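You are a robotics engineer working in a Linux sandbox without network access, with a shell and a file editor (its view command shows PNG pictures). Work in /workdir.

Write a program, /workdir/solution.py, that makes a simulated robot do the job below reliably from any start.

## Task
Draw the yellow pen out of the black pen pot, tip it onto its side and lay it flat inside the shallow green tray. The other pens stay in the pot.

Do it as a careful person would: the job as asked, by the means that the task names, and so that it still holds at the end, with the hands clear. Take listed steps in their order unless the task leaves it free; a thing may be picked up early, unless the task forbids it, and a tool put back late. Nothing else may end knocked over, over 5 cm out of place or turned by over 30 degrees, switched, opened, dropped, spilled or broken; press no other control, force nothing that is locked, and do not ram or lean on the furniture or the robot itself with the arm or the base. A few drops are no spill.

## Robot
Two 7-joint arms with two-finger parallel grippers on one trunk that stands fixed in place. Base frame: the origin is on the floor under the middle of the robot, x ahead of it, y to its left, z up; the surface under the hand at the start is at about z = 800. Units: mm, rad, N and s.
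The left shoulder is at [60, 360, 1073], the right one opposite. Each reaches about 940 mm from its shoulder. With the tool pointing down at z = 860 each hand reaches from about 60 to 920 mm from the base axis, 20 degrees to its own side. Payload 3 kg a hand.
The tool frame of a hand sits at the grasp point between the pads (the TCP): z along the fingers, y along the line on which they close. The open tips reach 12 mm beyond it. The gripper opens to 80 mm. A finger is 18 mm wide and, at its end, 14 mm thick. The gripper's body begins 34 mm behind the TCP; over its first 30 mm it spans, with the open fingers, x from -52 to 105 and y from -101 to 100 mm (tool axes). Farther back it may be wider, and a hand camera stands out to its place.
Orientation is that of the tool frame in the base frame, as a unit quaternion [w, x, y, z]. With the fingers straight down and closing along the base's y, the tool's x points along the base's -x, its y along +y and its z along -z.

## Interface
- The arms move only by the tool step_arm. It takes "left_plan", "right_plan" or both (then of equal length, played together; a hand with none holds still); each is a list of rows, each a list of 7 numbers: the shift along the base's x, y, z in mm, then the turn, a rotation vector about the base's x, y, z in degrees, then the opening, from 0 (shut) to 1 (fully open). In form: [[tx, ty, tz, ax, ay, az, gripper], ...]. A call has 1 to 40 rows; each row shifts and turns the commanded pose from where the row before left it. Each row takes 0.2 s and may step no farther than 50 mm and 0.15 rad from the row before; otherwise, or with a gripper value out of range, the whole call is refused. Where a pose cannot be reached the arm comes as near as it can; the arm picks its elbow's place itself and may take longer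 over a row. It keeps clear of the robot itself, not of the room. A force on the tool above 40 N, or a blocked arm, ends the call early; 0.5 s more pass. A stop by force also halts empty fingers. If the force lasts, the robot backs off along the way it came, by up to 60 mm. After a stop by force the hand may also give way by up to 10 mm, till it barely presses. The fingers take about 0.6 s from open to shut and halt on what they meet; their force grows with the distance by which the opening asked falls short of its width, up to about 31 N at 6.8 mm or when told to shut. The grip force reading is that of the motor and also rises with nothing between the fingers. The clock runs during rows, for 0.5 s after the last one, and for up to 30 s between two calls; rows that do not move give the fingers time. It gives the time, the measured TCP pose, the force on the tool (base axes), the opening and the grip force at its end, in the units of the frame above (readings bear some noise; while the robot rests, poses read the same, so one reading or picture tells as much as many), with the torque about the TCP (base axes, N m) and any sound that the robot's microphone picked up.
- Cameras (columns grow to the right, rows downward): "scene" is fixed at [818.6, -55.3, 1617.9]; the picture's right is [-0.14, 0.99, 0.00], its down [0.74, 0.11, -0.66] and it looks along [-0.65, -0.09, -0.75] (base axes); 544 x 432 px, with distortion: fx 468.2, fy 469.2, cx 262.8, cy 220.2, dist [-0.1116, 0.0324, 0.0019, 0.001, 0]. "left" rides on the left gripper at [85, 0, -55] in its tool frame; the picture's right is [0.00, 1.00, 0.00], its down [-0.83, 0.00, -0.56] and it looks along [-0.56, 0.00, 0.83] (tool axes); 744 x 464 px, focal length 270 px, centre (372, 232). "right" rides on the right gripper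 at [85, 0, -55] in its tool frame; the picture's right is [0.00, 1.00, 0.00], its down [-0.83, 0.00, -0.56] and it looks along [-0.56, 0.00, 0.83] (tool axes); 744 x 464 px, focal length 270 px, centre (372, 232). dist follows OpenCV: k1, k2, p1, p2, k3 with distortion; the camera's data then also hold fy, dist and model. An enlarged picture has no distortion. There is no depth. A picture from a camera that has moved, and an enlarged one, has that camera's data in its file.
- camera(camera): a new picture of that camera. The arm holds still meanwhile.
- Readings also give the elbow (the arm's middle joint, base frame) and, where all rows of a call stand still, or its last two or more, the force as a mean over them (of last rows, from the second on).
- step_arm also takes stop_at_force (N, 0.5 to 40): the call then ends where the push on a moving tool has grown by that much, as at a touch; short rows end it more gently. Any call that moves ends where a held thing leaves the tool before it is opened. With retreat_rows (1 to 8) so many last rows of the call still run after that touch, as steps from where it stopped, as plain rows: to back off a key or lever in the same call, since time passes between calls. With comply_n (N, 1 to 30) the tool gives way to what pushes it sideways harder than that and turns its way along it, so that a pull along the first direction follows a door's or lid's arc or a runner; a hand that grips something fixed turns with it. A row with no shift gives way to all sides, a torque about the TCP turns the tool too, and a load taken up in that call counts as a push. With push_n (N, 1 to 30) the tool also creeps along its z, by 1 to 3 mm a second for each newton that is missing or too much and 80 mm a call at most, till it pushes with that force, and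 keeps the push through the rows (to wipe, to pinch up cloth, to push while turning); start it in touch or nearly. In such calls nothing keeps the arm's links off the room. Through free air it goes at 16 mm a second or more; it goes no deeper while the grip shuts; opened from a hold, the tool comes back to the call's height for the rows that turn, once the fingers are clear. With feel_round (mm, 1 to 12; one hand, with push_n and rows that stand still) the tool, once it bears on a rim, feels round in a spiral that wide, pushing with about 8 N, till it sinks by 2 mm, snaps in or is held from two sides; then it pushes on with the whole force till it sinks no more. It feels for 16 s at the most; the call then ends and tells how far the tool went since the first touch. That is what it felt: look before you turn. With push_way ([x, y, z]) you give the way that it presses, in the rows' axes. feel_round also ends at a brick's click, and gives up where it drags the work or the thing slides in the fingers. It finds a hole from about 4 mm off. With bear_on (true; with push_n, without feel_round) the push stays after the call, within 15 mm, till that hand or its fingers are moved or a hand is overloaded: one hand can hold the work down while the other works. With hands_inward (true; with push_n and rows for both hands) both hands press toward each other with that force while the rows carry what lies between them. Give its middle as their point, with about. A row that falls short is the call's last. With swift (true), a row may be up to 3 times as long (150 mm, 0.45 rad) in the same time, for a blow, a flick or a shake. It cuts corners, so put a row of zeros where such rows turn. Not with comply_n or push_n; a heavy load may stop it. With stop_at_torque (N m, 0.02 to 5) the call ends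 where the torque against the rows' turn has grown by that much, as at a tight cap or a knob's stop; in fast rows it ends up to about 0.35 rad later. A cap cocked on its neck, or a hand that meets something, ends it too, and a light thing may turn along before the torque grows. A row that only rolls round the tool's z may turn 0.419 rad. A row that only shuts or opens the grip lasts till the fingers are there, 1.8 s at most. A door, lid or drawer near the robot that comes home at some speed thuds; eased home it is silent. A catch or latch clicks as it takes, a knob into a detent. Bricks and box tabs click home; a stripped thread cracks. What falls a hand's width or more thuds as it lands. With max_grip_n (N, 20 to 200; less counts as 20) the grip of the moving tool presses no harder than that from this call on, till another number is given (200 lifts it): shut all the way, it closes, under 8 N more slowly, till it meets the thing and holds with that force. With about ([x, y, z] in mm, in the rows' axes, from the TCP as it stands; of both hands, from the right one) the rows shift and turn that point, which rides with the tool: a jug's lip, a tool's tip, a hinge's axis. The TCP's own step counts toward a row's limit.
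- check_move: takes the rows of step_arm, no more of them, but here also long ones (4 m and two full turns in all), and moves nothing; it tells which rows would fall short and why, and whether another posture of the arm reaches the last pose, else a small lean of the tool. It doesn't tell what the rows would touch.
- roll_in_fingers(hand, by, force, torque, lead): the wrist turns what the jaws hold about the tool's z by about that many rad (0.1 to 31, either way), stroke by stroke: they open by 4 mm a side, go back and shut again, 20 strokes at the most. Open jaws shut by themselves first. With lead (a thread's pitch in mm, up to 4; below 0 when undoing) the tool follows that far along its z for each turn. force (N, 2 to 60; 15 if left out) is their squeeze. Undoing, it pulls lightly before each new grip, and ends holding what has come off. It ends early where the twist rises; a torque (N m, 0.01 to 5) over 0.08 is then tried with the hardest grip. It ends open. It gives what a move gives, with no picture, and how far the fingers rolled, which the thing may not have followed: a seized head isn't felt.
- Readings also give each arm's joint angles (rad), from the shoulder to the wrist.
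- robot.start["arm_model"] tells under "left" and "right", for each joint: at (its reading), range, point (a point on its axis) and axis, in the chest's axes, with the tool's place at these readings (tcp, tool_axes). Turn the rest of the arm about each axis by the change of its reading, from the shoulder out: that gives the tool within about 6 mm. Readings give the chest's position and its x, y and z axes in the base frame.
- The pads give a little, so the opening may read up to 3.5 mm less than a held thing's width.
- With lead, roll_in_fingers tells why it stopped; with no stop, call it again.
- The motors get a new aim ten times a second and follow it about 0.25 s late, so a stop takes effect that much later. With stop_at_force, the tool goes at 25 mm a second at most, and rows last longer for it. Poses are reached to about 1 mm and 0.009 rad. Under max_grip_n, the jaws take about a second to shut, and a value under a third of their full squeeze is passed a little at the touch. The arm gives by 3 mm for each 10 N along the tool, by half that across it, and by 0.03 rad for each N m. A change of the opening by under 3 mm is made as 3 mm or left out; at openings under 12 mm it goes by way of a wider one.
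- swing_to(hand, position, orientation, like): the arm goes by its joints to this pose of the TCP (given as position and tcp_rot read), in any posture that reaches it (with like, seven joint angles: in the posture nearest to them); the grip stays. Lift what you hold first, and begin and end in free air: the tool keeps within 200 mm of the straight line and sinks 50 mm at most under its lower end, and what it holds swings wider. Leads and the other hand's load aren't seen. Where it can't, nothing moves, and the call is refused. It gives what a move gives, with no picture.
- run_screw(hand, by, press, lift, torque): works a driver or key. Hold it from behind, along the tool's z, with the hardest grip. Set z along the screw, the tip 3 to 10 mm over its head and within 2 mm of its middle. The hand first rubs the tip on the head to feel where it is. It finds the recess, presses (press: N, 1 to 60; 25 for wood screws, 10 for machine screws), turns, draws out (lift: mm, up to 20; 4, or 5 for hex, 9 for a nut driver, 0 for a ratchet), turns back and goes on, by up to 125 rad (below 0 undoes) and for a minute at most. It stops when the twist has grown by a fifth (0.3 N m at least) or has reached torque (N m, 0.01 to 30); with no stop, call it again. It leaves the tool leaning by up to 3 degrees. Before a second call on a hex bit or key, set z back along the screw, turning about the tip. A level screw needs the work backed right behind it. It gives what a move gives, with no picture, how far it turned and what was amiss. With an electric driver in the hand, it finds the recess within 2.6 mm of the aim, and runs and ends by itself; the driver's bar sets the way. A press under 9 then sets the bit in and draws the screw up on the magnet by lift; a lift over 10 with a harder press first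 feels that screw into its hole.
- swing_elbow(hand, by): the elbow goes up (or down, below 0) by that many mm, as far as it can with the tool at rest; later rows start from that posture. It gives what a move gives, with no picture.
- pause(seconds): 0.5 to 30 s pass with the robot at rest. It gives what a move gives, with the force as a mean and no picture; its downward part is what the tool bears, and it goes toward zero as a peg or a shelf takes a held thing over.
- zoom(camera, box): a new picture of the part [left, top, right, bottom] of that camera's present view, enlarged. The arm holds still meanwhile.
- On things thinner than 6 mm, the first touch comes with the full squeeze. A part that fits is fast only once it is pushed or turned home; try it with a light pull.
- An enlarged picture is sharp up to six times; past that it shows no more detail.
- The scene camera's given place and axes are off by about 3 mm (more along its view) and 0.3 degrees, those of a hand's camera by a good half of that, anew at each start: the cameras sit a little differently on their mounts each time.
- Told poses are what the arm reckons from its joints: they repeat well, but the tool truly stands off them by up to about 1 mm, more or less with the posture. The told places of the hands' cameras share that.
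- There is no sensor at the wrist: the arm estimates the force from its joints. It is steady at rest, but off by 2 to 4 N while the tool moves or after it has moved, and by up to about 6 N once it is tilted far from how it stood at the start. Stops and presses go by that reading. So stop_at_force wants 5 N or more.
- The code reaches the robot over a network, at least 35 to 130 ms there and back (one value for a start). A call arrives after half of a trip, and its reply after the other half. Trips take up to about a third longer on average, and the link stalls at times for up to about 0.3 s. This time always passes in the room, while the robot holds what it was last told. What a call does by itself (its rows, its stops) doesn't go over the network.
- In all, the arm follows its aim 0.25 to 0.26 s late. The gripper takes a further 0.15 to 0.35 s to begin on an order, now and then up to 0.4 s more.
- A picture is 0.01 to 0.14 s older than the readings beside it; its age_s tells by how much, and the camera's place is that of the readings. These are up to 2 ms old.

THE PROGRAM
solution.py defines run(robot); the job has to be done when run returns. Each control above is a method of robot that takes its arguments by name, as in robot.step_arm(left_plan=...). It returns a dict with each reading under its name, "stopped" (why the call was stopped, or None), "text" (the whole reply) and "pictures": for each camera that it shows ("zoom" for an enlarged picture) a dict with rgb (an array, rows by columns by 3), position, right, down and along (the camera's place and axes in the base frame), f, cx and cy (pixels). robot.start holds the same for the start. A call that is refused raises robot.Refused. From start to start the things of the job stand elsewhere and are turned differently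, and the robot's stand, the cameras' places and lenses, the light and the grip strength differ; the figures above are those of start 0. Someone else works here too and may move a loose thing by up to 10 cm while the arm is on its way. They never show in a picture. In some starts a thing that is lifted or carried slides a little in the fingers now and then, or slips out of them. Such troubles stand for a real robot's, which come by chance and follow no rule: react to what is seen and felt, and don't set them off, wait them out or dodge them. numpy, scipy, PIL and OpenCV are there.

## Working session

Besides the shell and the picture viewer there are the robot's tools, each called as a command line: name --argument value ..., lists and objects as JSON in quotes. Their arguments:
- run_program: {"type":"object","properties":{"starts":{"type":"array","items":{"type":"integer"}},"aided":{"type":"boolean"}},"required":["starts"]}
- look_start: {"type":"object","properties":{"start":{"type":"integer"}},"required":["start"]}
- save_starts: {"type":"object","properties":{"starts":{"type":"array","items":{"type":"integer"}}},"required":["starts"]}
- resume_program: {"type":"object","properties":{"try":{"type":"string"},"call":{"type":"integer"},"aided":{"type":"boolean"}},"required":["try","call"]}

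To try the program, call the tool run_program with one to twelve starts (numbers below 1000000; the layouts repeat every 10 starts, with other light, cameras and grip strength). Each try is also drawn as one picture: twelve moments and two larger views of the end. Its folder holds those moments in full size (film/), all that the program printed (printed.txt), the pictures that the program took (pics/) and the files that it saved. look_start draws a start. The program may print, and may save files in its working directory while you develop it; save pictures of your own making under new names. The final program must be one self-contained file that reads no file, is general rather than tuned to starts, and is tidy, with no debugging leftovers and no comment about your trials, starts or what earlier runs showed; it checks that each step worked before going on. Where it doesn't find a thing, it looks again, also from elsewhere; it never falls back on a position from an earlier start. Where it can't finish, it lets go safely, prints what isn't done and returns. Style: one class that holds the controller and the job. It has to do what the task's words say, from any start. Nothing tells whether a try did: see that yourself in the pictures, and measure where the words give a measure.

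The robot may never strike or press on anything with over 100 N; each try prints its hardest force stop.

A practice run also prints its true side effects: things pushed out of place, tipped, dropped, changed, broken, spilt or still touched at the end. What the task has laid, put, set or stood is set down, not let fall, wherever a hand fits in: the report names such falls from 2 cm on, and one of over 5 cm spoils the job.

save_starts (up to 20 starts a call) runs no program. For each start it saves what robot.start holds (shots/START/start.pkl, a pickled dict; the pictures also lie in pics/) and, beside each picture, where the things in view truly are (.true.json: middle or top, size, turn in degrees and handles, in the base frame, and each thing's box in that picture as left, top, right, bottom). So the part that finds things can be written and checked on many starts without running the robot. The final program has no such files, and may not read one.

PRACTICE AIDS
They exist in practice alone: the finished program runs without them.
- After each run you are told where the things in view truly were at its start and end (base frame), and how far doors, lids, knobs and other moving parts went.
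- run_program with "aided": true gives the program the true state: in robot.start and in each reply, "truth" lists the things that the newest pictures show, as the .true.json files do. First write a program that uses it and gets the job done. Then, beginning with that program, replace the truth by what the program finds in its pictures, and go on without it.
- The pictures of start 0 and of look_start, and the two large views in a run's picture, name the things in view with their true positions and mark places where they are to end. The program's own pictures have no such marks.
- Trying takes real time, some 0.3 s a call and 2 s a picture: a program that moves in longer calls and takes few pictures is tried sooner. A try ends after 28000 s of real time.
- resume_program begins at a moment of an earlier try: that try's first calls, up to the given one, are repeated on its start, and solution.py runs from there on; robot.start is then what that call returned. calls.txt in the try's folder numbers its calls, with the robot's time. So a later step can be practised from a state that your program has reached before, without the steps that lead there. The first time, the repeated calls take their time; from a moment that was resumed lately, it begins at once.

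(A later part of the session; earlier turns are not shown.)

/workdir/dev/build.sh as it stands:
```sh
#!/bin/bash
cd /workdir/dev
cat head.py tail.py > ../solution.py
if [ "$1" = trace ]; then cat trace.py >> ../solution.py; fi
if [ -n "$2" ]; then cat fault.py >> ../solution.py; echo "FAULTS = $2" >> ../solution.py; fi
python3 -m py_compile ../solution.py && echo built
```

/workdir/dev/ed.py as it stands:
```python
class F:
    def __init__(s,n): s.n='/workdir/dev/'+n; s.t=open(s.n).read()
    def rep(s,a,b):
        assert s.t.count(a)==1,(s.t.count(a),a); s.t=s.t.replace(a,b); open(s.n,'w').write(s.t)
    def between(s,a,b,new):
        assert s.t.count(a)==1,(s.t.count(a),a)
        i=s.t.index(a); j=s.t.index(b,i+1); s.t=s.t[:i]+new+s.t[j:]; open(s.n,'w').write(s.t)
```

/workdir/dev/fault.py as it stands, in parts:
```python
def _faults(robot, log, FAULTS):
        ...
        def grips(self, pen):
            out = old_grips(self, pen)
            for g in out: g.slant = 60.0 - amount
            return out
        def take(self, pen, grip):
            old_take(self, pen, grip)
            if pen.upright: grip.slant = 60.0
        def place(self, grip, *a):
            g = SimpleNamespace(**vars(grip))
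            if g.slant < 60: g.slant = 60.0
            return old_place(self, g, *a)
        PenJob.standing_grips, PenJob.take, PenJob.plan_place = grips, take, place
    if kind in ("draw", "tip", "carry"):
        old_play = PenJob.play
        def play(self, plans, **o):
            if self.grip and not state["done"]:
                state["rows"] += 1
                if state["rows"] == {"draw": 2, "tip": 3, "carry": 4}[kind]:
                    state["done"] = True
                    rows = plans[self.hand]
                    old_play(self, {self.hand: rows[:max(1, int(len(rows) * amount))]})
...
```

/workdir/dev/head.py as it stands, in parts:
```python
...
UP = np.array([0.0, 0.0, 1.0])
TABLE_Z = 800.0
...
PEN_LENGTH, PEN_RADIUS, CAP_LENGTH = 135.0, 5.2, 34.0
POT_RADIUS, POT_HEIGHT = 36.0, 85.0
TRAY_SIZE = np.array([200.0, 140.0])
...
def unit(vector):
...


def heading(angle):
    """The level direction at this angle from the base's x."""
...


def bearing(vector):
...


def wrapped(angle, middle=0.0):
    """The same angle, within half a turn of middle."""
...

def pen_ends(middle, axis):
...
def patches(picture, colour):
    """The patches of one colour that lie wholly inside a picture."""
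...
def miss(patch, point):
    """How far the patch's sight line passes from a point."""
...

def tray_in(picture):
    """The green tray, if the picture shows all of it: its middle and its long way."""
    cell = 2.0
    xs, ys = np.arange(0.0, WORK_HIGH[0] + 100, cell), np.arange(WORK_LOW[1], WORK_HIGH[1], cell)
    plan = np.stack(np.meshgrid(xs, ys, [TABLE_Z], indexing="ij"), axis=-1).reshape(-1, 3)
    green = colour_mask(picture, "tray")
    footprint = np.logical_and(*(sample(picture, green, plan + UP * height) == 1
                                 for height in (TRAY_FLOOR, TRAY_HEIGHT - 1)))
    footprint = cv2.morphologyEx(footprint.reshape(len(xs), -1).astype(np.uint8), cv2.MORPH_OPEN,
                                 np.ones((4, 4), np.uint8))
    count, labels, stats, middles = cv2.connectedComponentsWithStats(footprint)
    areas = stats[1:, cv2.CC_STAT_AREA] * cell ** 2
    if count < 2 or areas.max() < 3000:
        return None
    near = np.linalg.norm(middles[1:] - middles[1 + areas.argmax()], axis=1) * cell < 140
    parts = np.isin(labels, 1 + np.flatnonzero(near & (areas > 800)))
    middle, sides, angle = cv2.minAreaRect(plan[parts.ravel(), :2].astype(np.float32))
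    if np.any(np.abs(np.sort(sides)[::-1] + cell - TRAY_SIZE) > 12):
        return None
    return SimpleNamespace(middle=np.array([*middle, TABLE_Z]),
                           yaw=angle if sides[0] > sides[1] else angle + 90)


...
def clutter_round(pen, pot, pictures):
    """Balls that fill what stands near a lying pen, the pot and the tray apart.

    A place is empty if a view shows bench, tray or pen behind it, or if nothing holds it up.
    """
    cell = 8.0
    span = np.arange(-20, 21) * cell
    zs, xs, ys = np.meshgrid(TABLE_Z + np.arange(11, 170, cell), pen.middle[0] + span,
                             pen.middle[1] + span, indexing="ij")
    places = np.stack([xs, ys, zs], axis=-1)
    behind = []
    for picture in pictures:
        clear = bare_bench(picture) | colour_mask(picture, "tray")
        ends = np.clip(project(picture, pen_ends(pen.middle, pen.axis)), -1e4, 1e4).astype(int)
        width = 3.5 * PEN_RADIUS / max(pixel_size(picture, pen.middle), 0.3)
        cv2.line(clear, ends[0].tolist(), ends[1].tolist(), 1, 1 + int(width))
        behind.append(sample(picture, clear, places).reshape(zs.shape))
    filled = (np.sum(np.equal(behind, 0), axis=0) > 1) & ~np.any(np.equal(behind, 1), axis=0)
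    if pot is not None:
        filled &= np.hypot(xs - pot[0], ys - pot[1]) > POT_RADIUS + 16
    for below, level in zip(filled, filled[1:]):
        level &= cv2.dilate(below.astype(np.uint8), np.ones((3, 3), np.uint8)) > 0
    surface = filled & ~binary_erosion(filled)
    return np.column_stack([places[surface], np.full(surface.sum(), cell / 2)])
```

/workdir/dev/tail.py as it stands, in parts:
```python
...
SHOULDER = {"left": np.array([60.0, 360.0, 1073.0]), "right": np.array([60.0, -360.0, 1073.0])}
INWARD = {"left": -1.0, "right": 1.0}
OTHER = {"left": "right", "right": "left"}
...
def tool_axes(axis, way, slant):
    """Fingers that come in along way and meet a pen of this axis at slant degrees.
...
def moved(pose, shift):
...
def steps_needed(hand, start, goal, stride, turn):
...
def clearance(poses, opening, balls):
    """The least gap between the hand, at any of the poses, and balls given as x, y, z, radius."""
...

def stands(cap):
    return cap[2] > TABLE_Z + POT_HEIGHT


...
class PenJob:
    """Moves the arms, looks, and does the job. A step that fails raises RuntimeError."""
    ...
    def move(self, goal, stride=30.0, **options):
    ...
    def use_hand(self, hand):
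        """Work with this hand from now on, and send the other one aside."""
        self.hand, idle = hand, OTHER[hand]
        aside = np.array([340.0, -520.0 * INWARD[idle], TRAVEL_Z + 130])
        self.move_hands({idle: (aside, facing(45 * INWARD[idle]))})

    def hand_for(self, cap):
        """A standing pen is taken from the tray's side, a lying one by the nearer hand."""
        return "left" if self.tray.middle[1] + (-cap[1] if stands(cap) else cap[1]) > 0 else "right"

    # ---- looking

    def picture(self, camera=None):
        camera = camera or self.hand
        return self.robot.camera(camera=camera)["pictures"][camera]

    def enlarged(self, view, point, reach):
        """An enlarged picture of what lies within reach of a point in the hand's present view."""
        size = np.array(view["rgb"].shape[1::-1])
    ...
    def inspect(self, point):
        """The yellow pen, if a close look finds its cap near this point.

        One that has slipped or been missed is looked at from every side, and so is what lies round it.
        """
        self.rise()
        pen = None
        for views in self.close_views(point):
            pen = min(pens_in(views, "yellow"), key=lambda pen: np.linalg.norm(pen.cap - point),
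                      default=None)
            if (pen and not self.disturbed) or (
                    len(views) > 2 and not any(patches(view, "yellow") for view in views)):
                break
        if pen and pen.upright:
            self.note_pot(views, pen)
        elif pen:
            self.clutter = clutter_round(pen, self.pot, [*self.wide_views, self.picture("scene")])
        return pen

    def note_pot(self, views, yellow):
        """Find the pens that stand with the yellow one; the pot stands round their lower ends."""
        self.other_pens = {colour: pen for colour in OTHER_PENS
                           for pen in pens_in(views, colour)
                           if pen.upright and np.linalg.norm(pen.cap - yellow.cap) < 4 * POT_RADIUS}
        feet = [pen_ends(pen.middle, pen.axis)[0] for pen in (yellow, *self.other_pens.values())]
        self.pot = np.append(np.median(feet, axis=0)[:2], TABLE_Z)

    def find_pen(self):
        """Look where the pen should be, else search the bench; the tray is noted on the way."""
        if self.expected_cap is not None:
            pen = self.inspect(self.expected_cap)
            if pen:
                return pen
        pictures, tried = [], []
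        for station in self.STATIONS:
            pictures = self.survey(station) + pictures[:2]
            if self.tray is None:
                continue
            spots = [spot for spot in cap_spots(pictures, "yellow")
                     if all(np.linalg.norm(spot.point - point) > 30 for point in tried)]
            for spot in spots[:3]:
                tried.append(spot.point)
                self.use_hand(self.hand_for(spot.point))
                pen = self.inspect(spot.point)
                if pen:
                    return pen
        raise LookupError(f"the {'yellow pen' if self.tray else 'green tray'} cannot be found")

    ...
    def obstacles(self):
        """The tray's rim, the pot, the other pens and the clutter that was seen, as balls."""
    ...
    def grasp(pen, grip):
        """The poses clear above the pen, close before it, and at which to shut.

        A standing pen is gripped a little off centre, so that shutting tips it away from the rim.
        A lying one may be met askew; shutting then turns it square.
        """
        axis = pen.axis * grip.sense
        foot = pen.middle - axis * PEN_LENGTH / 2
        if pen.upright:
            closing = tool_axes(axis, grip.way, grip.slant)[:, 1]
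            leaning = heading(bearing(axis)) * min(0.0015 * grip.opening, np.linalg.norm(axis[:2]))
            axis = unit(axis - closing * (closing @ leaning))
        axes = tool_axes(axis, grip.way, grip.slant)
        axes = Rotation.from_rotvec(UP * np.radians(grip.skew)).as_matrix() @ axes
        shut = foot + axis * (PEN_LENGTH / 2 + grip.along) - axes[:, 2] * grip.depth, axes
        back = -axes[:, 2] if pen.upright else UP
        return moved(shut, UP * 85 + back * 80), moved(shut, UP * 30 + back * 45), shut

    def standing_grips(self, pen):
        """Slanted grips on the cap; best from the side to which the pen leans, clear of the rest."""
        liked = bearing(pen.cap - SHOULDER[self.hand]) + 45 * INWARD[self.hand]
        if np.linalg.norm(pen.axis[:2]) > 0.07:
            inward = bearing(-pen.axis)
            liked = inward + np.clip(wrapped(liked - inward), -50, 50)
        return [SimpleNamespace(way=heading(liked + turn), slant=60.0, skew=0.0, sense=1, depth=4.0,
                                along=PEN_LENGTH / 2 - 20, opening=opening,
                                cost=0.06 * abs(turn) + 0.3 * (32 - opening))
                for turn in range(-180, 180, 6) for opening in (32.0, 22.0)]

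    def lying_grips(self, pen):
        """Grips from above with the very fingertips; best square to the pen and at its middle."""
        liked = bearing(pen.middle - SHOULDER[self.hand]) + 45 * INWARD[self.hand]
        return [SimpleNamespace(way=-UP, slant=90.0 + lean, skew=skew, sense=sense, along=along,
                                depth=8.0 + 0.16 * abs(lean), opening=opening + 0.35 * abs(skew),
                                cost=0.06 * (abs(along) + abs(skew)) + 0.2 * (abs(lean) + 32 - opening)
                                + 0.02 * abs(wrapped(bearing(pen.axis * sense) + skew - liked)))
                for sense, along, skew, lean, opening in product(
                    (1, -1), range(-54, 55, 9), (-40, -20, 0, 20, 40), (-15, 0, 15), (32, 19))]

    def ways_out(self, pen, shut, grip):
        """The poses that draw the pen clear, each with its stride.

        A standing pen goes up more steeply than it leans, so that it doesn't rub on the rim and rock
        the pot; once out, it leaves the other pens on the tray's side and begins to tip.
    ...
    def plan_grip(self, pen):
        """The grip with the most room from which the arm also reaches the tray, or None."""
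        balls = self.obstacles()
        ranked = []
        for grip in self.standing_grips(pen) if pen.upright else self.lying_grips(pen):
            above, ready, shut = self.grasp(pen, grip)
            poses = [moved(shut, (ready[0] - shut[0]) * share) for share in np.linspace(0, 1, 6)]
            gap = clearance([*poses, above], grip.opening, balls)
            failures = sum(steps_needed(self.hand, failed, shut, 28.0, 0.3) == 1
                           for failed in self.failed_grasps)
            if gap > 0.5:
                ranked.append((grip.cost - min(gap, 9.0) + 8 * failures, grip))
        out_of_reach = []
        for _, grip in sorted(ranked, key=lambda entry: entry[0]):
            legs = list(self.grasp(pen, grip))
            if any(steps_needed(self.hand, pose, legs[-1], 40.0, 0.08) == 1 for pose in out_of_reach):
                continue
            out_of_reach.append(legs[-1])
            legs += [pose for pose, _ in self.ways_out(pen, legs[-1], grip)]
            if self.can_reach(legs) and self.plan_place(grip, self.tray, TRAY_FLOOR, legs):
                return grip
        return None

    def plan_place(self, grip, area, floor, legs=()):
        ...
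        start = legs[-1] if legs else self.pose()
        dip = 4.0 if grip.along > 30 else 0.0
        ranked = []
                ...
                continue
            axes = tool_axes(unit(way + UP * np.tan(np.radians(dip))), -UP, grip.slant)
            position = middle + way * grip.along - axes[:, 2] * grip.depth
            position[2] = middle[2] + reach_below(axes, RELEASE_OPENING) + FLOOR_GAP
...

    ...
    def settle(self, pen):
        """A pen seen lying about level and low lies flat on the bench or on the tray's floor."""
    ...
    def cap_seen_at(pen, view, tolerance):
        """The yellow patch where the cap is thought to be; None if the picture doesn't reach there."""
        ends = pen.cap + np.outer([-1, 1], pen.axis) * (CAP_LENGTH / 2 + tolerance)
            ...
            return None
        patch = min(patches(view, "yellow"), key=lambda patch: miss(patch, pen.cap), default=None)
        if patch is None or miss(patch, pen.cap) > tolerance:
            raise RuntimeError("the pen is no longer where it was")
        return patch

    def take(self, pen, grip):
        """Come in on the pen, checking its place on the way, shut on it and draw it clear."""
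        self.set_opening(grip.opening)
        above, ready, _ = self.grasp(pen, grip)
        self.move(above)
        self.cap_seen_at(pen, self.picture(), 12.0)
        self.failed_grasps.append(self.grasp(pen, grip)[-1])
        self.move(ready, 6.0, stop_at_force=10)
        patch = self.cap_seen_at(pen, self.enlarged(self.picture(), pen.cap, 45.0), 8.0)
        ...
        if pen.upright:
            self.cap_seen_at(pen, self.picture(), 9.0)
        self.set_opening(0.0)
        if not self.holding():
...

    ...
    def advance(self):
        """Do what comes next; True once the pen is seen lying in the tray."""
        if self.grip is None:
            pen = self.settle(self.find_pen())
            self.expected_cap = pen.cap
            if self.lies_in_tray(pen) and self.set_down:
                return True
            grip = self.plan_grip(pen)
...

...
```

View /workdir/pics/m.png

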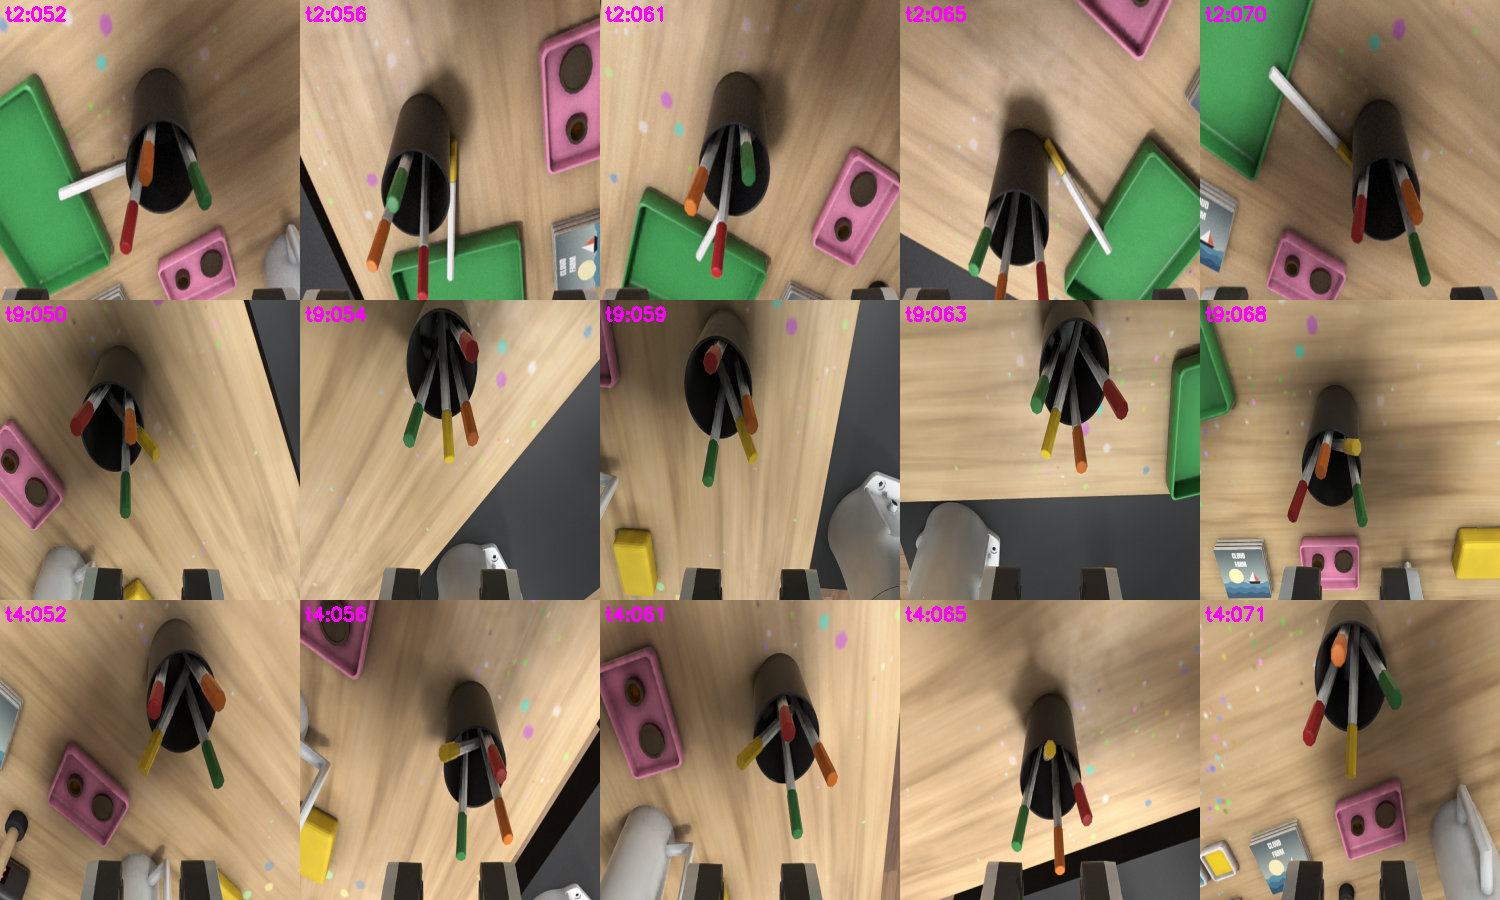

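```bash
cd /workdir/dev && python3 - <<'E'
from ed import F
h=F('head.py')
h.rep('''def tray_in(picture):''','''def pot_round(pens):
    """The middle of the pot's foot, from pens that stand in it and lean on its rim."""
    feet = np.median([pen_ends(pen.middle, pen.axis)[0][:2] for pen in pens], axis=0)
    at_rim = np.array([(pen.cap + pen.axis * (TABLE_Z + POT_HEIGHT - pen.cap[2]) / pen.axis[2])[:2]
                       for pen in pens])

    def residuals(middle):
        gaps = np.linalg.norm(at_rim - middle, axis=1) - (POT_RADIUS - POT_WALL - PEN_RADIUS)
        return np.append(gaps, 0.2 * (middle - feet))

    return np.append(least_squares(residuals, feet, loss="soft_l1").x, TABLE_Z)


def tray_in(picture):''')
h.rep('POT_RADIUS, POT_HEIGHT = 36.0, 85.0','POT_RADIUS, POT_HEIGHT, POT_WALL = 35.5, 85.0, 3.0')
h.rep('what stands near a lying pen,','what stands near a pen,')
t=F('tail.py')
t.rep('''        if pen and pen.upright:
            self.note_pot(views, pen)
        elif pen:
''','''        if pen and pen.upright:
            self.note_pot(views, pen)
        if pen and self.disturbed:
''')
t.between('''        """Find the pens that stand with the yellow one;''','''        self.other_pens = {colour''','''        """Find the pens that stand with the yellow one, and from them the pot."""
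''')
t.between('''        feet = [pen_ends(pen.middle, pen.axis)[0] for pen in (yellow''','''    def find_pen''','''        self.pot = pot_round([yellow, *self.other_pens.values()])

''')
t.between('    def hand_for(','    # ---- looking','''    def hand_for(self, cap):
        """The pen is first taken from the tray's side; later the hand in use goes on."""
        if self.pot is not None:
            return self.hand
        return "left" if self.tray.middle[1] > (cap[1] if stands(cap) else 0.0) else "right"

''')
t.between('''        axis = pen.axis * grip.sense
        foot =''','''        back = -axes''','''        axis, foot = pen.axis, pen_ends(pen.middle, pen.axis)[0]
        if pen.upright:
            closing = tool_axes(axis, grip.way, grip.slant)[:, 1]
            leaning = heading(bearing(axis)) * min(0.0015 * grip.opening, np.linalg.norm(axis[:2]))
            axis = unit(axis - closing * (closing @ leaning))
        axes = (Rotation.from_rotvec(UP * np.radians(grip.skew)).as_matrix()
                @ tool_axes(axis * grip.sense, grip.way, grip.slant))
        shut = foot + axis * (PEN_LENGTH / 2 + grip.along * grip.sense) - axes[:, 2] * grip.depth, axes
''')
t.between('    def standing_grips(','    def lying_grips(','''    def standing_grips(self, pen):
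        """Slanted grips on the cap; best from the side to which the pen leans, clear of the rest.

        Steeper ones serve for a pen that lies slantwise in the pot; the tray's floor then levels it.
        """
        liked = bearing(pen.cap - SHOULDER[self.hand]) + 45 * INWARD[self.hand]
        if 0.07 < np.linalg.norm(pen.axis[:2]) < 0.3:
            inward = bearing(-pen.axis)
            liked = inward + np.clip(wrapped(liked - inward), -50, 50)
        grips = []
        for turn, (sense, slant), opening, from_end in product(
                range(-180, 180, 6), ((1, 60), (1, 48), (1, 36), (-1, 115), (-1, 128)), (32, 22), (20, 12)):
            way = heading(liked + turn)
            axes = tool_axes(pen.axis * sense, way, slant)
            lean = np.degrees(np.arccos(np.clip(-axes[2, 2], -1, 1)))
            camera_turn = wrapped(bearing(axes[:, 2] - axes[:, 0]) - liked)
            cost = (0.06 * abs(camera_turn) + 0.3 * (32 - opening) + 0.3 * (20 - from_end)
                    + 0.3 * abs(slant - laying_slant(slant)) + 0.5 * max(0.0, lean - 70))
            if lean < 85 and (sense > 0 or lean < 30):
                grips.append(SimpleNamespace(way=way, slant=slant, skew=0.0, sense=sense, depth=4.0,
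                                             along=sense * (PEN_LENGTH / 2 - from_end),
                                             opening=opening, cost=cost))
        return grips

''')
t.rep('''def stands(cap):''','''def laying_slant(slant):
    """The nearest slant at which the hand can bring a level pen down to the tray's floor."""
    return np.clip(slant, 60.0, 100.0)


def stands(cap):''')
t.rep('''            gap = clearance([*poses, above], grip.opening, balls)
''','''            gap = min(clearance([*poses, above], grip.opening, balls),
                      clearance([shut], 2 * PEN_RADIUS, balls))
''')
t.rep('dip = 4.0 if grip.along > 30 else 0.0','dip = 4.0 * np.clip(grip.along / 40, -1, 1)')
t.rep('''            axes = tool_axes(unit(way + UP * np.tan(np.radians(dip))), -UP, grip.slant)
''','''            axes = tool_axes(unit(way + UP * np.tan(np.radians(dip))), -UP, laying_slant(grip.slant))
''')
t.between('''        patch = min(patches(view, "yellow"), key''','''    def take(''','''        patch = min(patches(view, "yellow"), key=lambda patch: miss(patch, pen.cap), default=None)
        if patch and miss(patch, pen.cap) < tolerance:
            return patch
        if pen.upright:
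            raise RuntimeError("the pen is no longer where it was")
        return None

''')
t.rep('''"""The yellow patch where the cap is thought to be; None if the picture doesn't reach there."""''','''"""The yellow patch where the cap is thought to be; None if it may be hidden or out of view."""''')
t.between('''        above, ready, _ = self.grasp(pen, grip)
        self.move(above)''','''        self.move(ready, 6.0''','''        above, ready, shut = self.grasp(pen, grip)
        self.failed_grasps.append(shut)
        self.move(above)
        self.cap_seen_at(pen, self.picture(), 12.0)
''')
t.rep('''        if pen.upright:
            self.cap_seen_at(pen, self.picture(), 9.0)
''','''        self.cap_seen_at(pen, self.picture(), 9.0)
''')
t.rep('''        if self.grip is None:
            pen = self.settle(self.find_pen())
''','''        if self.grip is None:
            if len(self.failed_grasps) % 3 == 2:
                self.use_hand(OTHER[self.hand])
            pen = self.settle(self.find_pen())
''')
f=F('fault.py')
f.rep('''            for g in out: g.slant = 60.0 - amount
            return out''','''            return [g for g in out if g.slant == 60 - amount]''')
f.between('        def take(self, pen, grip):\n            old_take(self, pen, grip)\n            if pen.upright','    if kind in ("draw"','        PenJob.standing_grips = grips\n')
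E
cat > pg.py <<'E'
import sys,numpy as np,time
exec(open('head.py').read()); exec(open('tail.py').read())
def P(m,a):
    a=unit(a); m=np.array(m,float); return SimpleNamespace(middle=m,axis=a,cap=m+a*50.5,upright=abs(a[2])>.6)
class R: start={}; Refused=Exception
def test(pen,pot,tray,hand='right'):
    J=PenJob(R); J.hand=hand; J.tray=SimpleNamespace(middle=np.array([*tray[:2],800.]),yaw=tray[2])
    J.other_pens={a:P(np.array([*pot,871])+heading(a)*25,UP+heading(a)*.165) for a in (90,180,270)}
    J.pot=pot_round([pen,*J.other_pens.values()]) if pen.upright else np.array([*pot,800.])
    balls=J.obstacles(); out=[]; t=time.time()
    for g in J.standing_grips(pen) if pen.upright else J.lying_grips(pen):
        a,r,s=J.grasp(pen,g); poses=[moved(s,(r[0]-s[0])*k) for k in np.linspace(0,1,6)]
        gap=min(clearance([*poses,a],g.opening,balls),clearance([s],10.4,balls))
        if gap>.5: out.append((round(g.cost-min(gap,9),1),round(gap,1),g.sense,g.slant,g.along,g.opening,g.skew,round(bearing(g.way)),round(np.degrees(np.arccos(-s[1][2,2])))))
    print(np.round(J.pot,1),len(out),round(time.time()-t,1)); [print('   ',*o) for o in sorted(out)[:3]]
test(P((425,120,871),(.165,0,1)),(400,120),(339,-332,73))
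test(P((475,170,871),(.165,0,1)),(450,170),(339,-332,73))
test(P((462,120,862),(.54,-.21,.82)),(450,120),(339,-332,73))
test(P((342,127,862),(-.45,.33,.83)),(350,120),(278,-133,100))
test(P((394,-73,821),(-.1,.98,.17)),(450,170),(350,-116,90))
test(P((417,42,820),(.3,.93,-.21)),(400,120),(402,-73,-3))
E
python3 pg.py
```

```text
[400. 120. 800.] 395 1.1
    -6.9 10.4 1 60 47.5 32 0.0 166 69
    -6.8 8.5 1 60 47.5 32 0.0 160 69
    -6.5 13.0 1 60 47.5 32 0.0 172 69
[450. 170. 800.] 395 1.1
    -6.9 10.4 1 60 47.5 32 0.0 166 69
    -6.8 8.5 1 60 47.5 32 0.0 160 69
    -6.5 13.0 1 60 47.5 32 0.0 172 69
[450.1 120.  800. ] 493 1.1
    0.4 9.6 1 48 55.5 22 0.0 105 71
    1.4 6.4 1 48 55.5 32 0.0 111 73
    1.8 9.8 1 48 55.5 22 0.0 111 73
[350.5 119.7 800. ] 15 1.0
    15.9 1.3 1 36 55.5 32 0.0 -132 44
    17.0 1.7 1 36 55.5 32 0.0 -42 70
    17.7 3.3 1 48 55.5 32 0.0 -42 82
[450. 170. 800.] 70 1.1
    3.4 3.1 1 75.0 54 32.0 0 -180 5
    3.5 1.5 1 90.0 36 19.0 0 -180 10
    3.9 0.5 1 90.0 27 19.0 0 -180 10
[400. 120. 800.] 70 1.0
    -1.5 7.3 1 105.0 -27 39.0 20 -180 3
    0.6 7.8 1 105.0 -27 26.0 20 -180 3
    1.0 4.3 1 105.0 -18 39.0 20 -180 3
```

```bash
cd /workdir/dev && python3 - <<'E'
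from ed import F
t=F('tail.py')
t.rep('''            if gap > 0.5:
                ranked.append((grip.cost - min(gap, 9.0) + 8 * failures, grip))
''','''            if gap > -1.5:
                ranked.append((grip.cost - min(gap, 9.0) - 2 * min(gap, 3.0) + 8 * failures, grip))
''')
t.rep('''        for _, grip in sorted(ranked, key=lambda entry: entry[0]):
            legs = list(self.grasp(pen, grip))
            if any(steps_needed(self.hand, pose, legs[-1], 40.0, 0.08) == 1 for pose in out_of_reach):
                continue
''','''        for _, grip in sorted(ranked, key=lambda entry: entry[0]):
            legs = list(self.grasp(pen, grip))
            if len(out_of_reach) > 60:
                break
            if any(steps_needed(self.hand, pose, legs[-1], 40.0, 0.08) == 1 for pose in out_of_reach):
                continue
''')
E
./build.sh trace '[("draw",0.45),("draw",0.6),("draw",0.75),("draw",0.95),("tip",0.3),("tip",0.3),("tip",0.6),("carry",0.1),("carry",0.5)]'
```

```text
built
```

run_program --starts '[10,11,12,13,14,15,18,9]' --aided true

```text
start 10: the program ran to its end; ended at 154 s after 102 calls; force stops 0; side effects: none; picture: runs/012_start10/film.png
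truly, at the start (base frame, mm): gel pen middle [425.0, 120.0, 871.0], turned 0.0 degrees; key tray middle [339.0, -332.0, 812.0], turned -107.0 degrees; gel pen middle [400.0, 95.0, 871.0], turned -90.0 degrees; gel pen middle [375.0, 120.0, 871.0], turned 180.0 degrees; gel pen middle [400.0, 146.0, 871.0], turned 90.0 degrees; pen pot middle [400.0, 120.0, 843.0], turned 90.0 degrees; resin mould middle [570.0, -320.0, 807.0], turned 90.0 degrees; ring middle [590.0, 75.0, 808.0], turned 90.0 degrees; jewellery dish middle [590.0, 100.0, 809.0], turned 90.0 degrees; resin mould middle [570.0, -255.0, 807.0], turned 90.0 degrees; medal middle [590.0, 125.0, 806.0], turned 90.0 degrees; transfer coaster middle [600.0, -70.0, 815.0], turned 90.0 degrees; art board middle [600.0, -440.0, 812.0], turned 90.0 degrees; transfer coaster middle [600.0, -70.0, 809.0], turned 90.0 degrees; art board middle [600.0, -440.0, 807.0], turned 90.0 degrees; transfer coaster middle [600.0, -70.0, 803.0], turned 90.0 degrees
truly, at the end (base frame, mm): gel pen middle [341.0, -329.0, 809.0], turned -18.0 degrees; key tray middle [339.0, -332.0, 812.0], turned -107.0 degrees; gel pen middle [400.0, 95.0, 871.0], turned -90.0 degrees; gel pen middle [375.0, 120.0, 871.0], turned -180.0 degrees; gel pen middle [400.0, 146.0, 871.0], turned 90.0 degrees; pen pot middle [400.0, 120.0, 843.0], turned 90.0 degrees; ring middle [590.0, 75.0, 808.0], turned 90.0 degrees; jewellery dish middle [590.0, 100.0, 809.0], turned 90.0 degrees; medal middle [590.0, 125.0, 806.0], turned 90.0 degrees; water jug middle [626.0, 240.0, 865.0], turned -180.0 degrees; transfer coaster middle [600.0, -70.0, 815.0], turned 90.0 degrees; transfer coaster middle [600.0, -70.0, 809.0], turned 90.0 degrees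; transfer coaster middle [600.0, -70.0, 803.0], turned 90.0 degrees; foam dauber middle [700.0, 20.0, 842.0], turned 90.0 degrees; resin mould middle [570.0, -190.0, 807.0], turned 90.0 degrees; sponge middle [570.0, 380.0, 815.0]
truly, parts that move: glue gun switch turns from 0 (shut) to 50 (open) degrees: 0 at the start, 0 to 0 on the way, 0 at the end; heat press switch turns from 0 (shut) to 50 (open) degrees: -0 at the start, -0 to -0 on the way, -0 at the end
FAULT draw 0.95
Setback: the pen has left the fingers.
The yellow pen lies flat in the green tray.

start 11: the program ran to its end; ended at 144 s after 101 calls; force stops 0; side effects: none; picture: runs/012_start11/film.png
truly, at the start (base frame, mm): gel pen middle [425.0, 120.0, 871.0], turned 0.0 degrees; key tray middle [346.0, -58.0, 812.0], turned 176.0 degrees; gel pen middle [400.0, 146.0, 871.0], turned 90.0 degrees; gel pen middle [375.0, 120.0, 871.0], turned 180.0 degrees; gel pen middle [400.0, 95.0, 871.0], turned -90.0 degrees; water jug middle [626.0, 240.0, 865.0], turned -180.0 degrees; pen pot middle [400.0, 120.0, 843.0], turned 90.0 degrees; sponge middle [570.0, 380.0, 815.0]; medal middle [590.0, 125.0, 806.0], turned 90.0 degrees; jewellery dish middle [590.0, 100.0, 809.0], turned 90.0 degrees; ring middle [590.0, 75.0, 808.0], turned 90.0 degrees; uv curing lamp timer dial middle [900.0, -300.0, 959.0], turned to 0.0 degrees (shut 0.0, open 150.0); uv curing lamp start button middle [834.0, -360.0, 912.0], slid to -0.0 (shut 0.0, open 2.0); wooden plaque middle [690.0, -260.0, 809.0], turned 90.0 degrees; heat press switch middle [750.0, -95.0, 825.0], turned to -0.0 degrees (shut 0.0, open 50.0); paint dish middle [710.0, -130.0, 807.0], turned 90.0 degrees
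truly, at the end (base frame, mm): gel pen middle [349.0, -54.0, 809.0], turned -94.0 degrees; key tray middle [346.0, -58.0, 812.0], turned 176.0 degrees; gel pen middle [399.0, 95.0, 871.0], turned -90.0 degrees; gel pen middle [400.0, 146.0, 871.0], turned 90.0 degrees; gel pen middle [376.0, 126.0, 870.0], turned -177.0 degrees; pen pot middle [399.0, 120.0, 843.0], turned 90.0 degrees; ring middle [590.0, 75.0, 808.0], turned 90.0 degrees; jewellery dish middle [590.0, 100.0, 809.0], turned 90.0 degrees; medal middle [590.0, 125.0, 806.0], turned 90.0 degrees; water jug middle [626.0, 240.0, 865.0], turned -180.0 degrees; transfer coaster middle [600.0, -70.0, 815.0], turned 90.0 degrees; transfer coaster middle [600.0, -70.0, 809.0], turned 90.0 degrees; transfer coaster middle [600.0, -70.0, 803.0], turned 90.0 degrees; foam dauber middle [700.0, 20.0, 842.0], turned 90.0 degrees; resin mould middle [570.0, -190.0, 807.0], turned 90.0 degrees; sponge middle [570.0, 380.0, 815.0]
truly, parts that move: uv curing lamp timer dial turns from 0 (shut) to 150 (open) degrees: 0 at the start, 0 to 0 on the way, 0 at the end; uv curing lamp start button slides from 0 (shut) to 2 (open) mm: -0 at the start, -0 to -0 on the way, -0 at the end; heat press switch turns from 0 (shut) to 50 (open) degrees: -0 at the start, -0 to -0 on the way, -0 at the end; glue gun switch turns from 0 (shut) to 50 (open) degrees: 0 at the start, 0 to 0 on the way, 0 at the end
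FAULT tip 0.3
Setback: the pen has left the fingers.
The yellow pen lies flat in the green tray.

start 12: the program ran to its end; ended at 155 s after 102 calls; force stops 0; side effects: none; picture: runs/012_start12/film.png
truly, at the start (base frame, mm): gel pen middle [425.0, 120.0, 871.0], turned 0.0 degrees; key tray middle [402.0, -73.0, 812.0], turned -3.0 degrees; gel pen middle [400.0, 146.0, 871.0], turned 90.0 degrees; gel pen middle [400.0, 95.0, 871.0], turned -90.0 degrees; gel pen middle [375.0, 120.0, 871.0], turned 180.0 degrees; water jug middle [626.0, 240.0, 865.0], turned -180.0 degrees; pen pot middle [400.0, 120.0, 843.0], turned 90.0 degrees; medal middle [590.0, 125.0, 806.0], turned 90.0 degrees; resin mould middle [570.0, -255.0, 807.0], turned 90.0 degrees; resin mould middle [570.0, -190.0, 807.0], turned 90.0 degrees; jewellery dish middle [590.0, 100.0, 809.0], turned 90.0 degrees; wooden plaque middle [690.0, -260.0, 809.0], turned 90.0 degrees; ring middle [590.0, 75.0, 808.0], turned 90.0 degrees; resin mould middle [570.0, -320.0, 807.0], turned 90.0 degrees; uv curing lamp start button middle [834.0, -360.0, 912.0], slid to -0.0 (shut 0.0, open 2.0); transfer coaster middle [600.0, -70.0, 815.0], turned 90.0 degrees
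truly, at the end (base frame, mm): gel pen middle [402.0, -73.0, 809.0], turned 86.0 degrees; key tray middle [402.0, -73.0, 812.0], turned -3.0 degrees; gel pen middle [400.0, 95.0, 871.0], turned -90.0 degrees; gel pen middle [375.0, 120.0, 871.0], turned 180.0 degrees; gel pen middle [400.0, 146.0, 871.0], turned 90.0 degrees; pen pot middle [400.0, 120.0, 843.0], turned 90.0 degrees; ring middle [590.0, 75.0, 808.0], turned 90.0 degrees; jewellery dish middle [590.0, 100.0, 809.0], turned 90.0 degrees; medal middle [590.0, 125.0, 806.0], turned 90.0 degrees; water jug middle [626.0, 240.0, 865.0], turned -180.0 degrees; transfer coaster middle [600.0, -70.0, 815.0], turned 90.0 degrees; transfer coaster middle [600.0, -70.0, 809.0], turned 90.0 degrees; transfer coaster middle [600.0, -70.0, 803.0], turned 90.0 degrees; foam dauber middle [700.0, 20.0, 842.0], turned 90.0 degrees; resin mould middle [570.0, -190.0, 807.0], turned 90.0 degrees; sponge middle [570.0, 380.0, 815.0]
truly, parts that move: uv curing lamp start button slides from 0 (shut) to 2 (open) mm: -0 at the start, -0 to -0 on the way, -0 at the end; glue gun switch turns from 0 (shut) to 50 (open) degrees: 0 at the start, 0 to 0 on the way, 0 at the end
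FAULT draw 0.95
Setback: the pen has left the fingers.
The yellow pen lies flat in the green tray.

start 13: the program ran to its end; ended at 151 s after 102 calls; force stops 0; side effects: gel pen was pushed out of place; gel pen was pushed out of place; picture: runs/012_start13/film.png
truly, at the start (base frame, mm): gel pen middle [475.0, 120.0, 871.0], turned 0.0 degrees; key tray middle [404.0, -412.0, 812.0], turned 174.0 degrees; gel pen middle [450.0, 95.0, 871.0], turned -90.0 degrees; gel pen middle [425.0, 120.0, 871.0], turned 180.0 degrees; gel pen middle [450.0, 146.0, 871.0], turned 90.0 degrees; pen pot middle [450.0, 120.0, 843.0], turned 90.0 degrees; wooden bead middle [422.0, -588.0, 813.0], turned 90.0 degrees; letter cube middle [362.0, -586.0, 812.0], turned 106.0 degrees; coat button middle [479.0, -588.0, 806.0], turned 11.0 degrees; sorting tray middle [420.0, -620.0, 808.0], turned 90.0 degrees; letter cube middle [421.0, -653.0, 812.0], turned 87.0 degrees; transfer coaster middle [650.0, -70.0, 815.0], turned 90.0 degrees; wooden bead middle [477.0, -653.0, 813.0], turned 90.0 degrees; ring middle [640.0, 75.0, 808.0], turned 90.0 degrees; transfer coaster middle [650.0, -70.0, 809.0], turned 90.0 degrees; coat button middle [364.0, -655.0, 806.0], turned 141.0 degrees
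truly, at the end (base frame, mm): gel pen middle [408.0, -410.0, 809.0], turned -96.0 degrees; key tray middle [402.0, -412.0, 812.0], turned 174.0 degrees; gel pen middle [453.0, 145.0, 871.0], turned 91.0 degrees; gel pen middle [445.0, 109.0, 862.0], turned 166.0 degrees; gel pen middle [462.0, 122.0, 863.0], turned -107.0 degrees; pen pot middle [449.0, 121.0, 843.0], turned 90.0 degrees; ring middle [640.0, 75.0, 808.0], turned 90.0 degrees; jewellery dish middle [640.0, 100.0, 809.0], turned 90.0 degrees; medal middle [640.0, 125.0, 806.0], turned 90.0 degrees; water jug middle [676.0, 240.0, 865.0], turned -180.0 degrees; transfer coaster middle [650.0, -70.0, 815.0], turned 90.0 degrees; transfer coaster middle [650.0, -70.0, 809.0], turned 90.0 degrees; transfer coaster middle [650.0, -70.0, 803.0], turned 90.0 degrees; foam dauber middle [750.0, 20.0, 842.0], turned 90.0 degrees; resin mould middle [620.0, -190.0, 807.0], turned 90.0 degrees; sponge middle [620.0, 380.0, 815.0]
FAULT tip 0.3
Setback: the pen has left the fingers.
The yellow pen lies flat in the green tray.

start 14: the program ran to its end; ended at 147 s after 103 calls; force stops 0; side effects: none; picture: runs/012_start14/film.png
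truly, at the start (base frame, mm): gel pen middle [475.0, 120.0, 871.0], turned 0.0 degrees; key tray middle [381.0, -215.0, 812.0], turned 8.0 degrees; water jug middle [676.0, 240.0, 865.0], turned -180.0 degrees; medal middle [640.0, 125.0, 806.0], turned 90.0 degrees; gel pen middle [450.0, 146.0, 871.0], turned 90.0 degrees; jewellery dish middle [640.0, 100.0, 809.0], turned 90.0 degrees; ring middle [640.0, 75.0, 808.0], turned 90.0 degrees; resin mould middle [620.0, -320.0, 807.0], turned 90.0 degrees; gel pen middle [450.0, 95.0, 871.0], turned -90.0 degrees; resin mould middle [620.0, -255.0, 807.0], turned 90.0 degrees; gel pen middle [425.0, 120.0, 871.0], turned 180.0 degrees; art board middle [650.0, -440.0, 812.0], turned 90.0 degrees; art board middle [650.0, -440.0, 807.0], turned 90.0 degrees; pen pot middle [450.0, 120.0, 843.0], turned 90.0 degrees; art board middle [650.0, -440.0, 802.0], turned 90.0 degrees; foam dauber middle [750.0, 20.0, 842.0], turned 90.0 degrees
truly, at the end (base frame, mm): gel pen middle [383.0, -213.0, 809.0], turned -82.0 degrees; key tray middle [381.0, -215.0, 812.0], turned 8.0 degrees; gel pen middle [450.0, 95.0, 871.0], turned -90.0 degrees; gel pen middle [425.0, 120.0, 871.0], turned -179.0 degrees; gel pen middle [450.0, 146.0, 871.0], turned 90.0 degrees; pen pot middle [450.0, 120.0, 843.0], turned 90.0 degrees; ring middle [640.0, 75.0, 808.0], turned 90.0 degrees; jewellery dish middle [640.0, 100.0, 809.0], turned 90.0 degrees; medal middle [640.0, 125.0, 806.0], turned 90.0 degrees; water jug middle [676.0, 240.0, 865.0], turned -180.0 degrees; transfer coaster middle [650.0, -70.0, 815.0], turned 90.0 degrees; transfer coaster middle [650.0, -70.0, 809.0], turned 90.0 degrees; transfer coaster middle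 [650.0, -70.0, 803.0], turned 90.0 degrees; foam dauber middle [750.0, 20.0, 842.0], turned 90.0 degrees; resin mould middle [620.0, -190.0, 807.0], turned 90.0 degrees; sponge middle [620.0, 380.0, 815.0]
FAULT draw 0.45
Setback: the pen has left the fingers.
The yellow pen lies flat in the green tray.

start 15: the program ran to its end; ended at 156 s after 105 calls; force stops 0; side effects: gel pen was pushed out of place; gel pen was pushed out of place; picture: runs/012_start15/film.png
truly, at the start (base frame, mm): gel pen middle [375.0, 120.0, 871.0], turned 0.0 degrees; key tray middle [341.0, -294.0, 812.0], turned 146.0 degrees; water jug middle [576.0, 240.0, 865.0], turned -180.0 degrees; foam dauber middle [650.0, 20.0, 842.0], turned 90.0 degrees; medal middle [540.0, 125.0, 806.0], turned 90.0 degrees; jewellery dish middle [540.0, 100.0, 809.0], turned 90.0 degrees; ring middle [540.0, 75.0, 808.0], turned 90.0 degrees; ultrasonic cleaner power button middle [770.0, 187.0, 824.0], slid to -0.0 (shut 0.0, open 2.0); ultrasonic cleaner lid middle [865.0, 220.0, 908.0], turned to -0.0 degrees (shut 0.0, open 95.0); uv curing lamp start button middle [784.0, -360.0, 912.0], slid to -0.0 (shut 0.0, open 2.0); transfer coaster middle [550.0, -70.0, 815.0], turned 90.0 degrees; gel pen middle [350.0, 146.0, 871.0], turned 90.0 degrees; gel pen middle [350.0, 95.0, 871.0], turned -90.0 degrees; transfer coaster middle [550.0, -70.0, 809.0], turned 90.0 degrees; transfer coaster middle [550.0, -70.0, 803.0], turned 90.0 degrees; ultrasonic cleaner middle [865.0, 220.0, 852.0], turned -90.0 degrees
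truly, at the end (base frame, mm): gel pen middle [345.0, -291.0, 809.0], turned -127.0 degrees; key tray middle [341.0, -294.0, 812.0], turned 146.0 degrees; gel pen middle [350.0, 146.0, 871.0], turned 88.0 degrees; gel pen middle [338.0, 115.0, 863.0], turned -78.0 degrees; gel pen middle [340.0, 131.0, 863.0], turned -164.0 degrees; pen pot middle [350.0, 120.0, 843.0], turned 90.0 degrees; ring middle [540.0, 75.0, 808.0], turned 90.0 degrees; jewellery dish middle [540.0, 100.0, 809.0], turned 90.0 degrees; medal middle [540.0, 125.0, 806.0], turned 90.0 degrees; water jug middle [576.0, 240.0, 865.0], turned -180.0 degrees; transfer coaster middle [550.0, -70.0, 815.0], turned 90.0 degrees; transfer coaster middle [550.0, -70.0, 809.0], turned 90.0 degrees; transfer coaster middle [550.0, -70.0, 803.0], turned 90.0 degrees; foam dauber middle [650.0, 20.0, 842.0], turned 90.0 degrees; badge blank middle [500.0, 530.0, 802.0], turned -90.0 degrees; badge blank middle [500.0, 585.0, 802.0], turned -90.0 degrees
truly, parts that move: ultrasonic cleaner power button slides from 0 (shut) to 2 (open) mm: -0 at the start, -0 to -0 on the way, -0 at the end; ultrasonic cleaner lid turns from 0 (shut) to 95 (open) degrees: -0 at the start, -0 to -0 on the way, -0 at the end; uv curing lamp start button slides from 0 (shut) to 2 (open) mm: -0 at the start, -0 to -0 on the way, -0 at the end; glue gun switch turns from 0 (shut) to 50 (open) degrees: 0 at the start, 0 to 0 on the way, 0 at the end; heat press switch turns from 0 (shut) to 50 (open) degrees: -0 at the start, -0 to -0 on the way, -0 at the end
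FAULT draw 0.45
Setback: the pen has left the fingers.
The yellow pen lies flat in the green tray.

start 18: the program ran to its end; ended at 141 s after 100 calls; force stops 0; side effects: ring was pushed out of place; dauber was pushed out of place; jewel dish was pushed out of place; picture: runs/012_start18/film.png
truly, at the start (base frame, mm): gel pen middle [475.0, 170.0, 871.0], turned 0.0 degrees; key tray middle [350.0, -116.0, 812.0], turned 90.0 degrees; water jug middle [676.0, 290.0, 865.0], turned -180.0 degrees; resin mould middle [620.0, -140.0, 807.0], turned 90.0 degrees; resin mould middle [620.0, -205.0, 807.0], turned 90.0 degrees; resin mould middle [620.0, -270.0, 807.0], turned 90.0 degrees; sponge middle [620.0, 430.0, 815.0]; transfer coaster middle [650.0, -20.0, 815.0], turned 90.0 degrees; transfer coaster middle [650.0, -20.0, 809.0], turned 90.0 degrees; gel pen middle [450.0, 196.0, 871.0], turned 90.0 degrees; transfer coaster middle [650.0, -20.0, 803.0], turned 90.0 degrees; wooden plaque middle [740.0, -210.0, 809.0], turned 90.0 degrees; settled paint pot middle [770.0, 450.0, 823.0], turned 94.0 degrees; gel pen middle [425.0, 170.0, 871.0], turned 180.0 degrees; gel pen middle [450.0, 145.0, 871.0], turned -90.0 degrees; paint dish middle [760.0, -80.0, 807.0], turned 90.0 degrees
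truly, at the end (base frame, mm): gel pen middle [353.0, -111.0, 809.0], turned 0.0 degrees; key tray middle [350.0, -116.0, 812.0], turned 90.0 degrees; gel pen middle [449.0, 145.0, 871.0], turned -90.0 degrees; gel pen middle [425.0, 170.0, 871.0], turned 180.0 degrees; gel pen middle [450.0, 196.0, 871.0], turned 90.0 degrees; pen pot middle [450.0, 170.0, 843.0], turned 90.0 degrees; water jug middle [676.0, 290.0, 865.0], turned -180.0 degrees; transfer coaster middle [652.0, -30.0, 815.0], turned 79.0 degrees; transfer coaster middle [652.0, -30.0, 809.0], turned 79.0 degrees; transfer coaster middle [652.0, -30.0, 803.0], turned 79.0 degrees; jewellery dish middle [719.0, 59.0, 809.0], turned 72.0 degrees; medal middle [737.0, 50.0, 806.0], turned 74.0 degrees; ring middle [731.0, 14.0, 808.0], turned 106.0 degrees; foam dauber middle [779.0, 59.0, 843.0], turned 125.0 degrees; resin mould middle [620.0, -140.0, 807.0], turned 90.0 degrees; sponge middle [620.0, 430.0, 815.0]
truly, parts that move: heat press switch turns from 0 (shut) to 50 (open) degrees: -0 at the start, -0 to -0 on the way, -0 at the end; ultrasonic cleaner power button slides from 0 (shut) to 2 (open) mm: -0 at the start, -0 to -0 on the way, -0 at the end
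FAULT carry 0.1
Setback: the pen has left the fingers.
The yellow pen lies flat in the green tray.

start 9: the program ran to its end; ended at 141 s after 100 calls; force stops 0; side effects: gel pen was pushed out of place; picture: runs/012_start9/film.png
truly, at the start (base frame, mm): gel pen middle [375.0, 120.0, 871.0], turned 0.0 degrees; key tray middle [278.0, -133.0, 812.0], turned -80.0 degrees; water jug middle [576.0, 240.0, 865.0], turned -180.0 degrees; ultrasonic cleaner lid middle [865.0, 220.0, 908.0], turned to -0.0 degrees (shut 0.0, open 95.0); ultrasonic cleaner power button middle [770.0, 187.0, 824.0], slid to -0.0 (shut 0.0, open 2.0); medal middle [540.0, 125.0, 806.0], turned 90.0 degrees; resin mould middle [520.0, -255.0, 807.0], turned 90.0 degrees; foam dauber middle [650.0, 20.0, 842.0], turned 90.0 degrees; resin mould middle [520.0, -320.0, 807.0], turned 90.0 degrees; jewellery dish middle [540.0, 100.0, 809.0], turned 90.0 degrees; resin mould middle [520.0, -190.0, 807.0], turned 90.0 degrees; ring middle [540.0, 75.0, 808.0], turned 90.0 degrees; wooden plaque middle [640.0, -260.0, 809.0], turned 90.0 degrees; ultrasonic cleaner middle [865.0, 220.0, 852.0], turned -90.0 degrees; settled paint pot middle [670.0, 400.0, 823.0], turned 94.0 degrees; uv curing lamp start button middle [784.0, -360.0, 912.0], slid to -0.0 (shut 0.0, open 2.0)
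truly, at the end (base frame, mm): gel pen middle [275.0, -131.0, 809.0], turned 7.0 degrees; key tray middle [278.0, -133.0, 812.0], turned -80.0 degrees; gel pen middle [350.0, 95.0, 871.0], turned -84.0 degrees; gel pen middle [339.0, 102.0, 868.0], turned 178.0 degrees; gel pen middle [339.0, 115.0, 862.0], turned 78.0 degrees; pen pot middle [350.0, 120.0, 843.0], turned 90.0 degrees; ring middle [540.0, 75.0, 808.0], turned 90.0 degrees; jewellery dish middle [540.0, 100.0, 809.0], turned 90.0 degrees; medal middle [540.0, 125.0, 806.0], turned 90.0 degrees; water jug middle [576.0, 240.0, 865.0], turned -180.0 degrees; transfer coaster middle [550.0, -70.0, 815.0], turned 90.0 degrees; transfer coaster middle [550.0, -70.0, 809.0], turned 90.0 degrees; transfer coaster middle [550.0, -70.0, 803.0], turned 90.0 degrees; foam dauber middle [650.0, 20.0, 842.0], turned 90.0 degrees; glue gun switch middle [546.0, 760.0, 930.0], turned to 0.0 degrees (shut 0.0, open 50.0); badge blank middle [500.0, 530.0, 802.0], turned -90.0 degrees
truly, parts that move: ultrasonic cleaner lid turns from 0 (shut) to 95 (open) degrees: -0 at the start, -0 to -0 on the way, -0 at the end; ultrasonic cleaner power button slides from 0 (shut) to 2 (open) mm: -0 at the start, -0 to -0 on the way, -0 at the end; uv curing lamp start button slides from 0 (shut) to 2 (open) mm: -0 at the start, -0 to -0 on the way, -0 at the end; glue gun switch turns from 0 (shut) to 50 (open) degrees: 0 at the start, 0 to 0 on the way, 0 at the end
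FAULT tip 0.3
Setback: the pen has left the fingers.
The yellow pen lies flat in the green tray.
```

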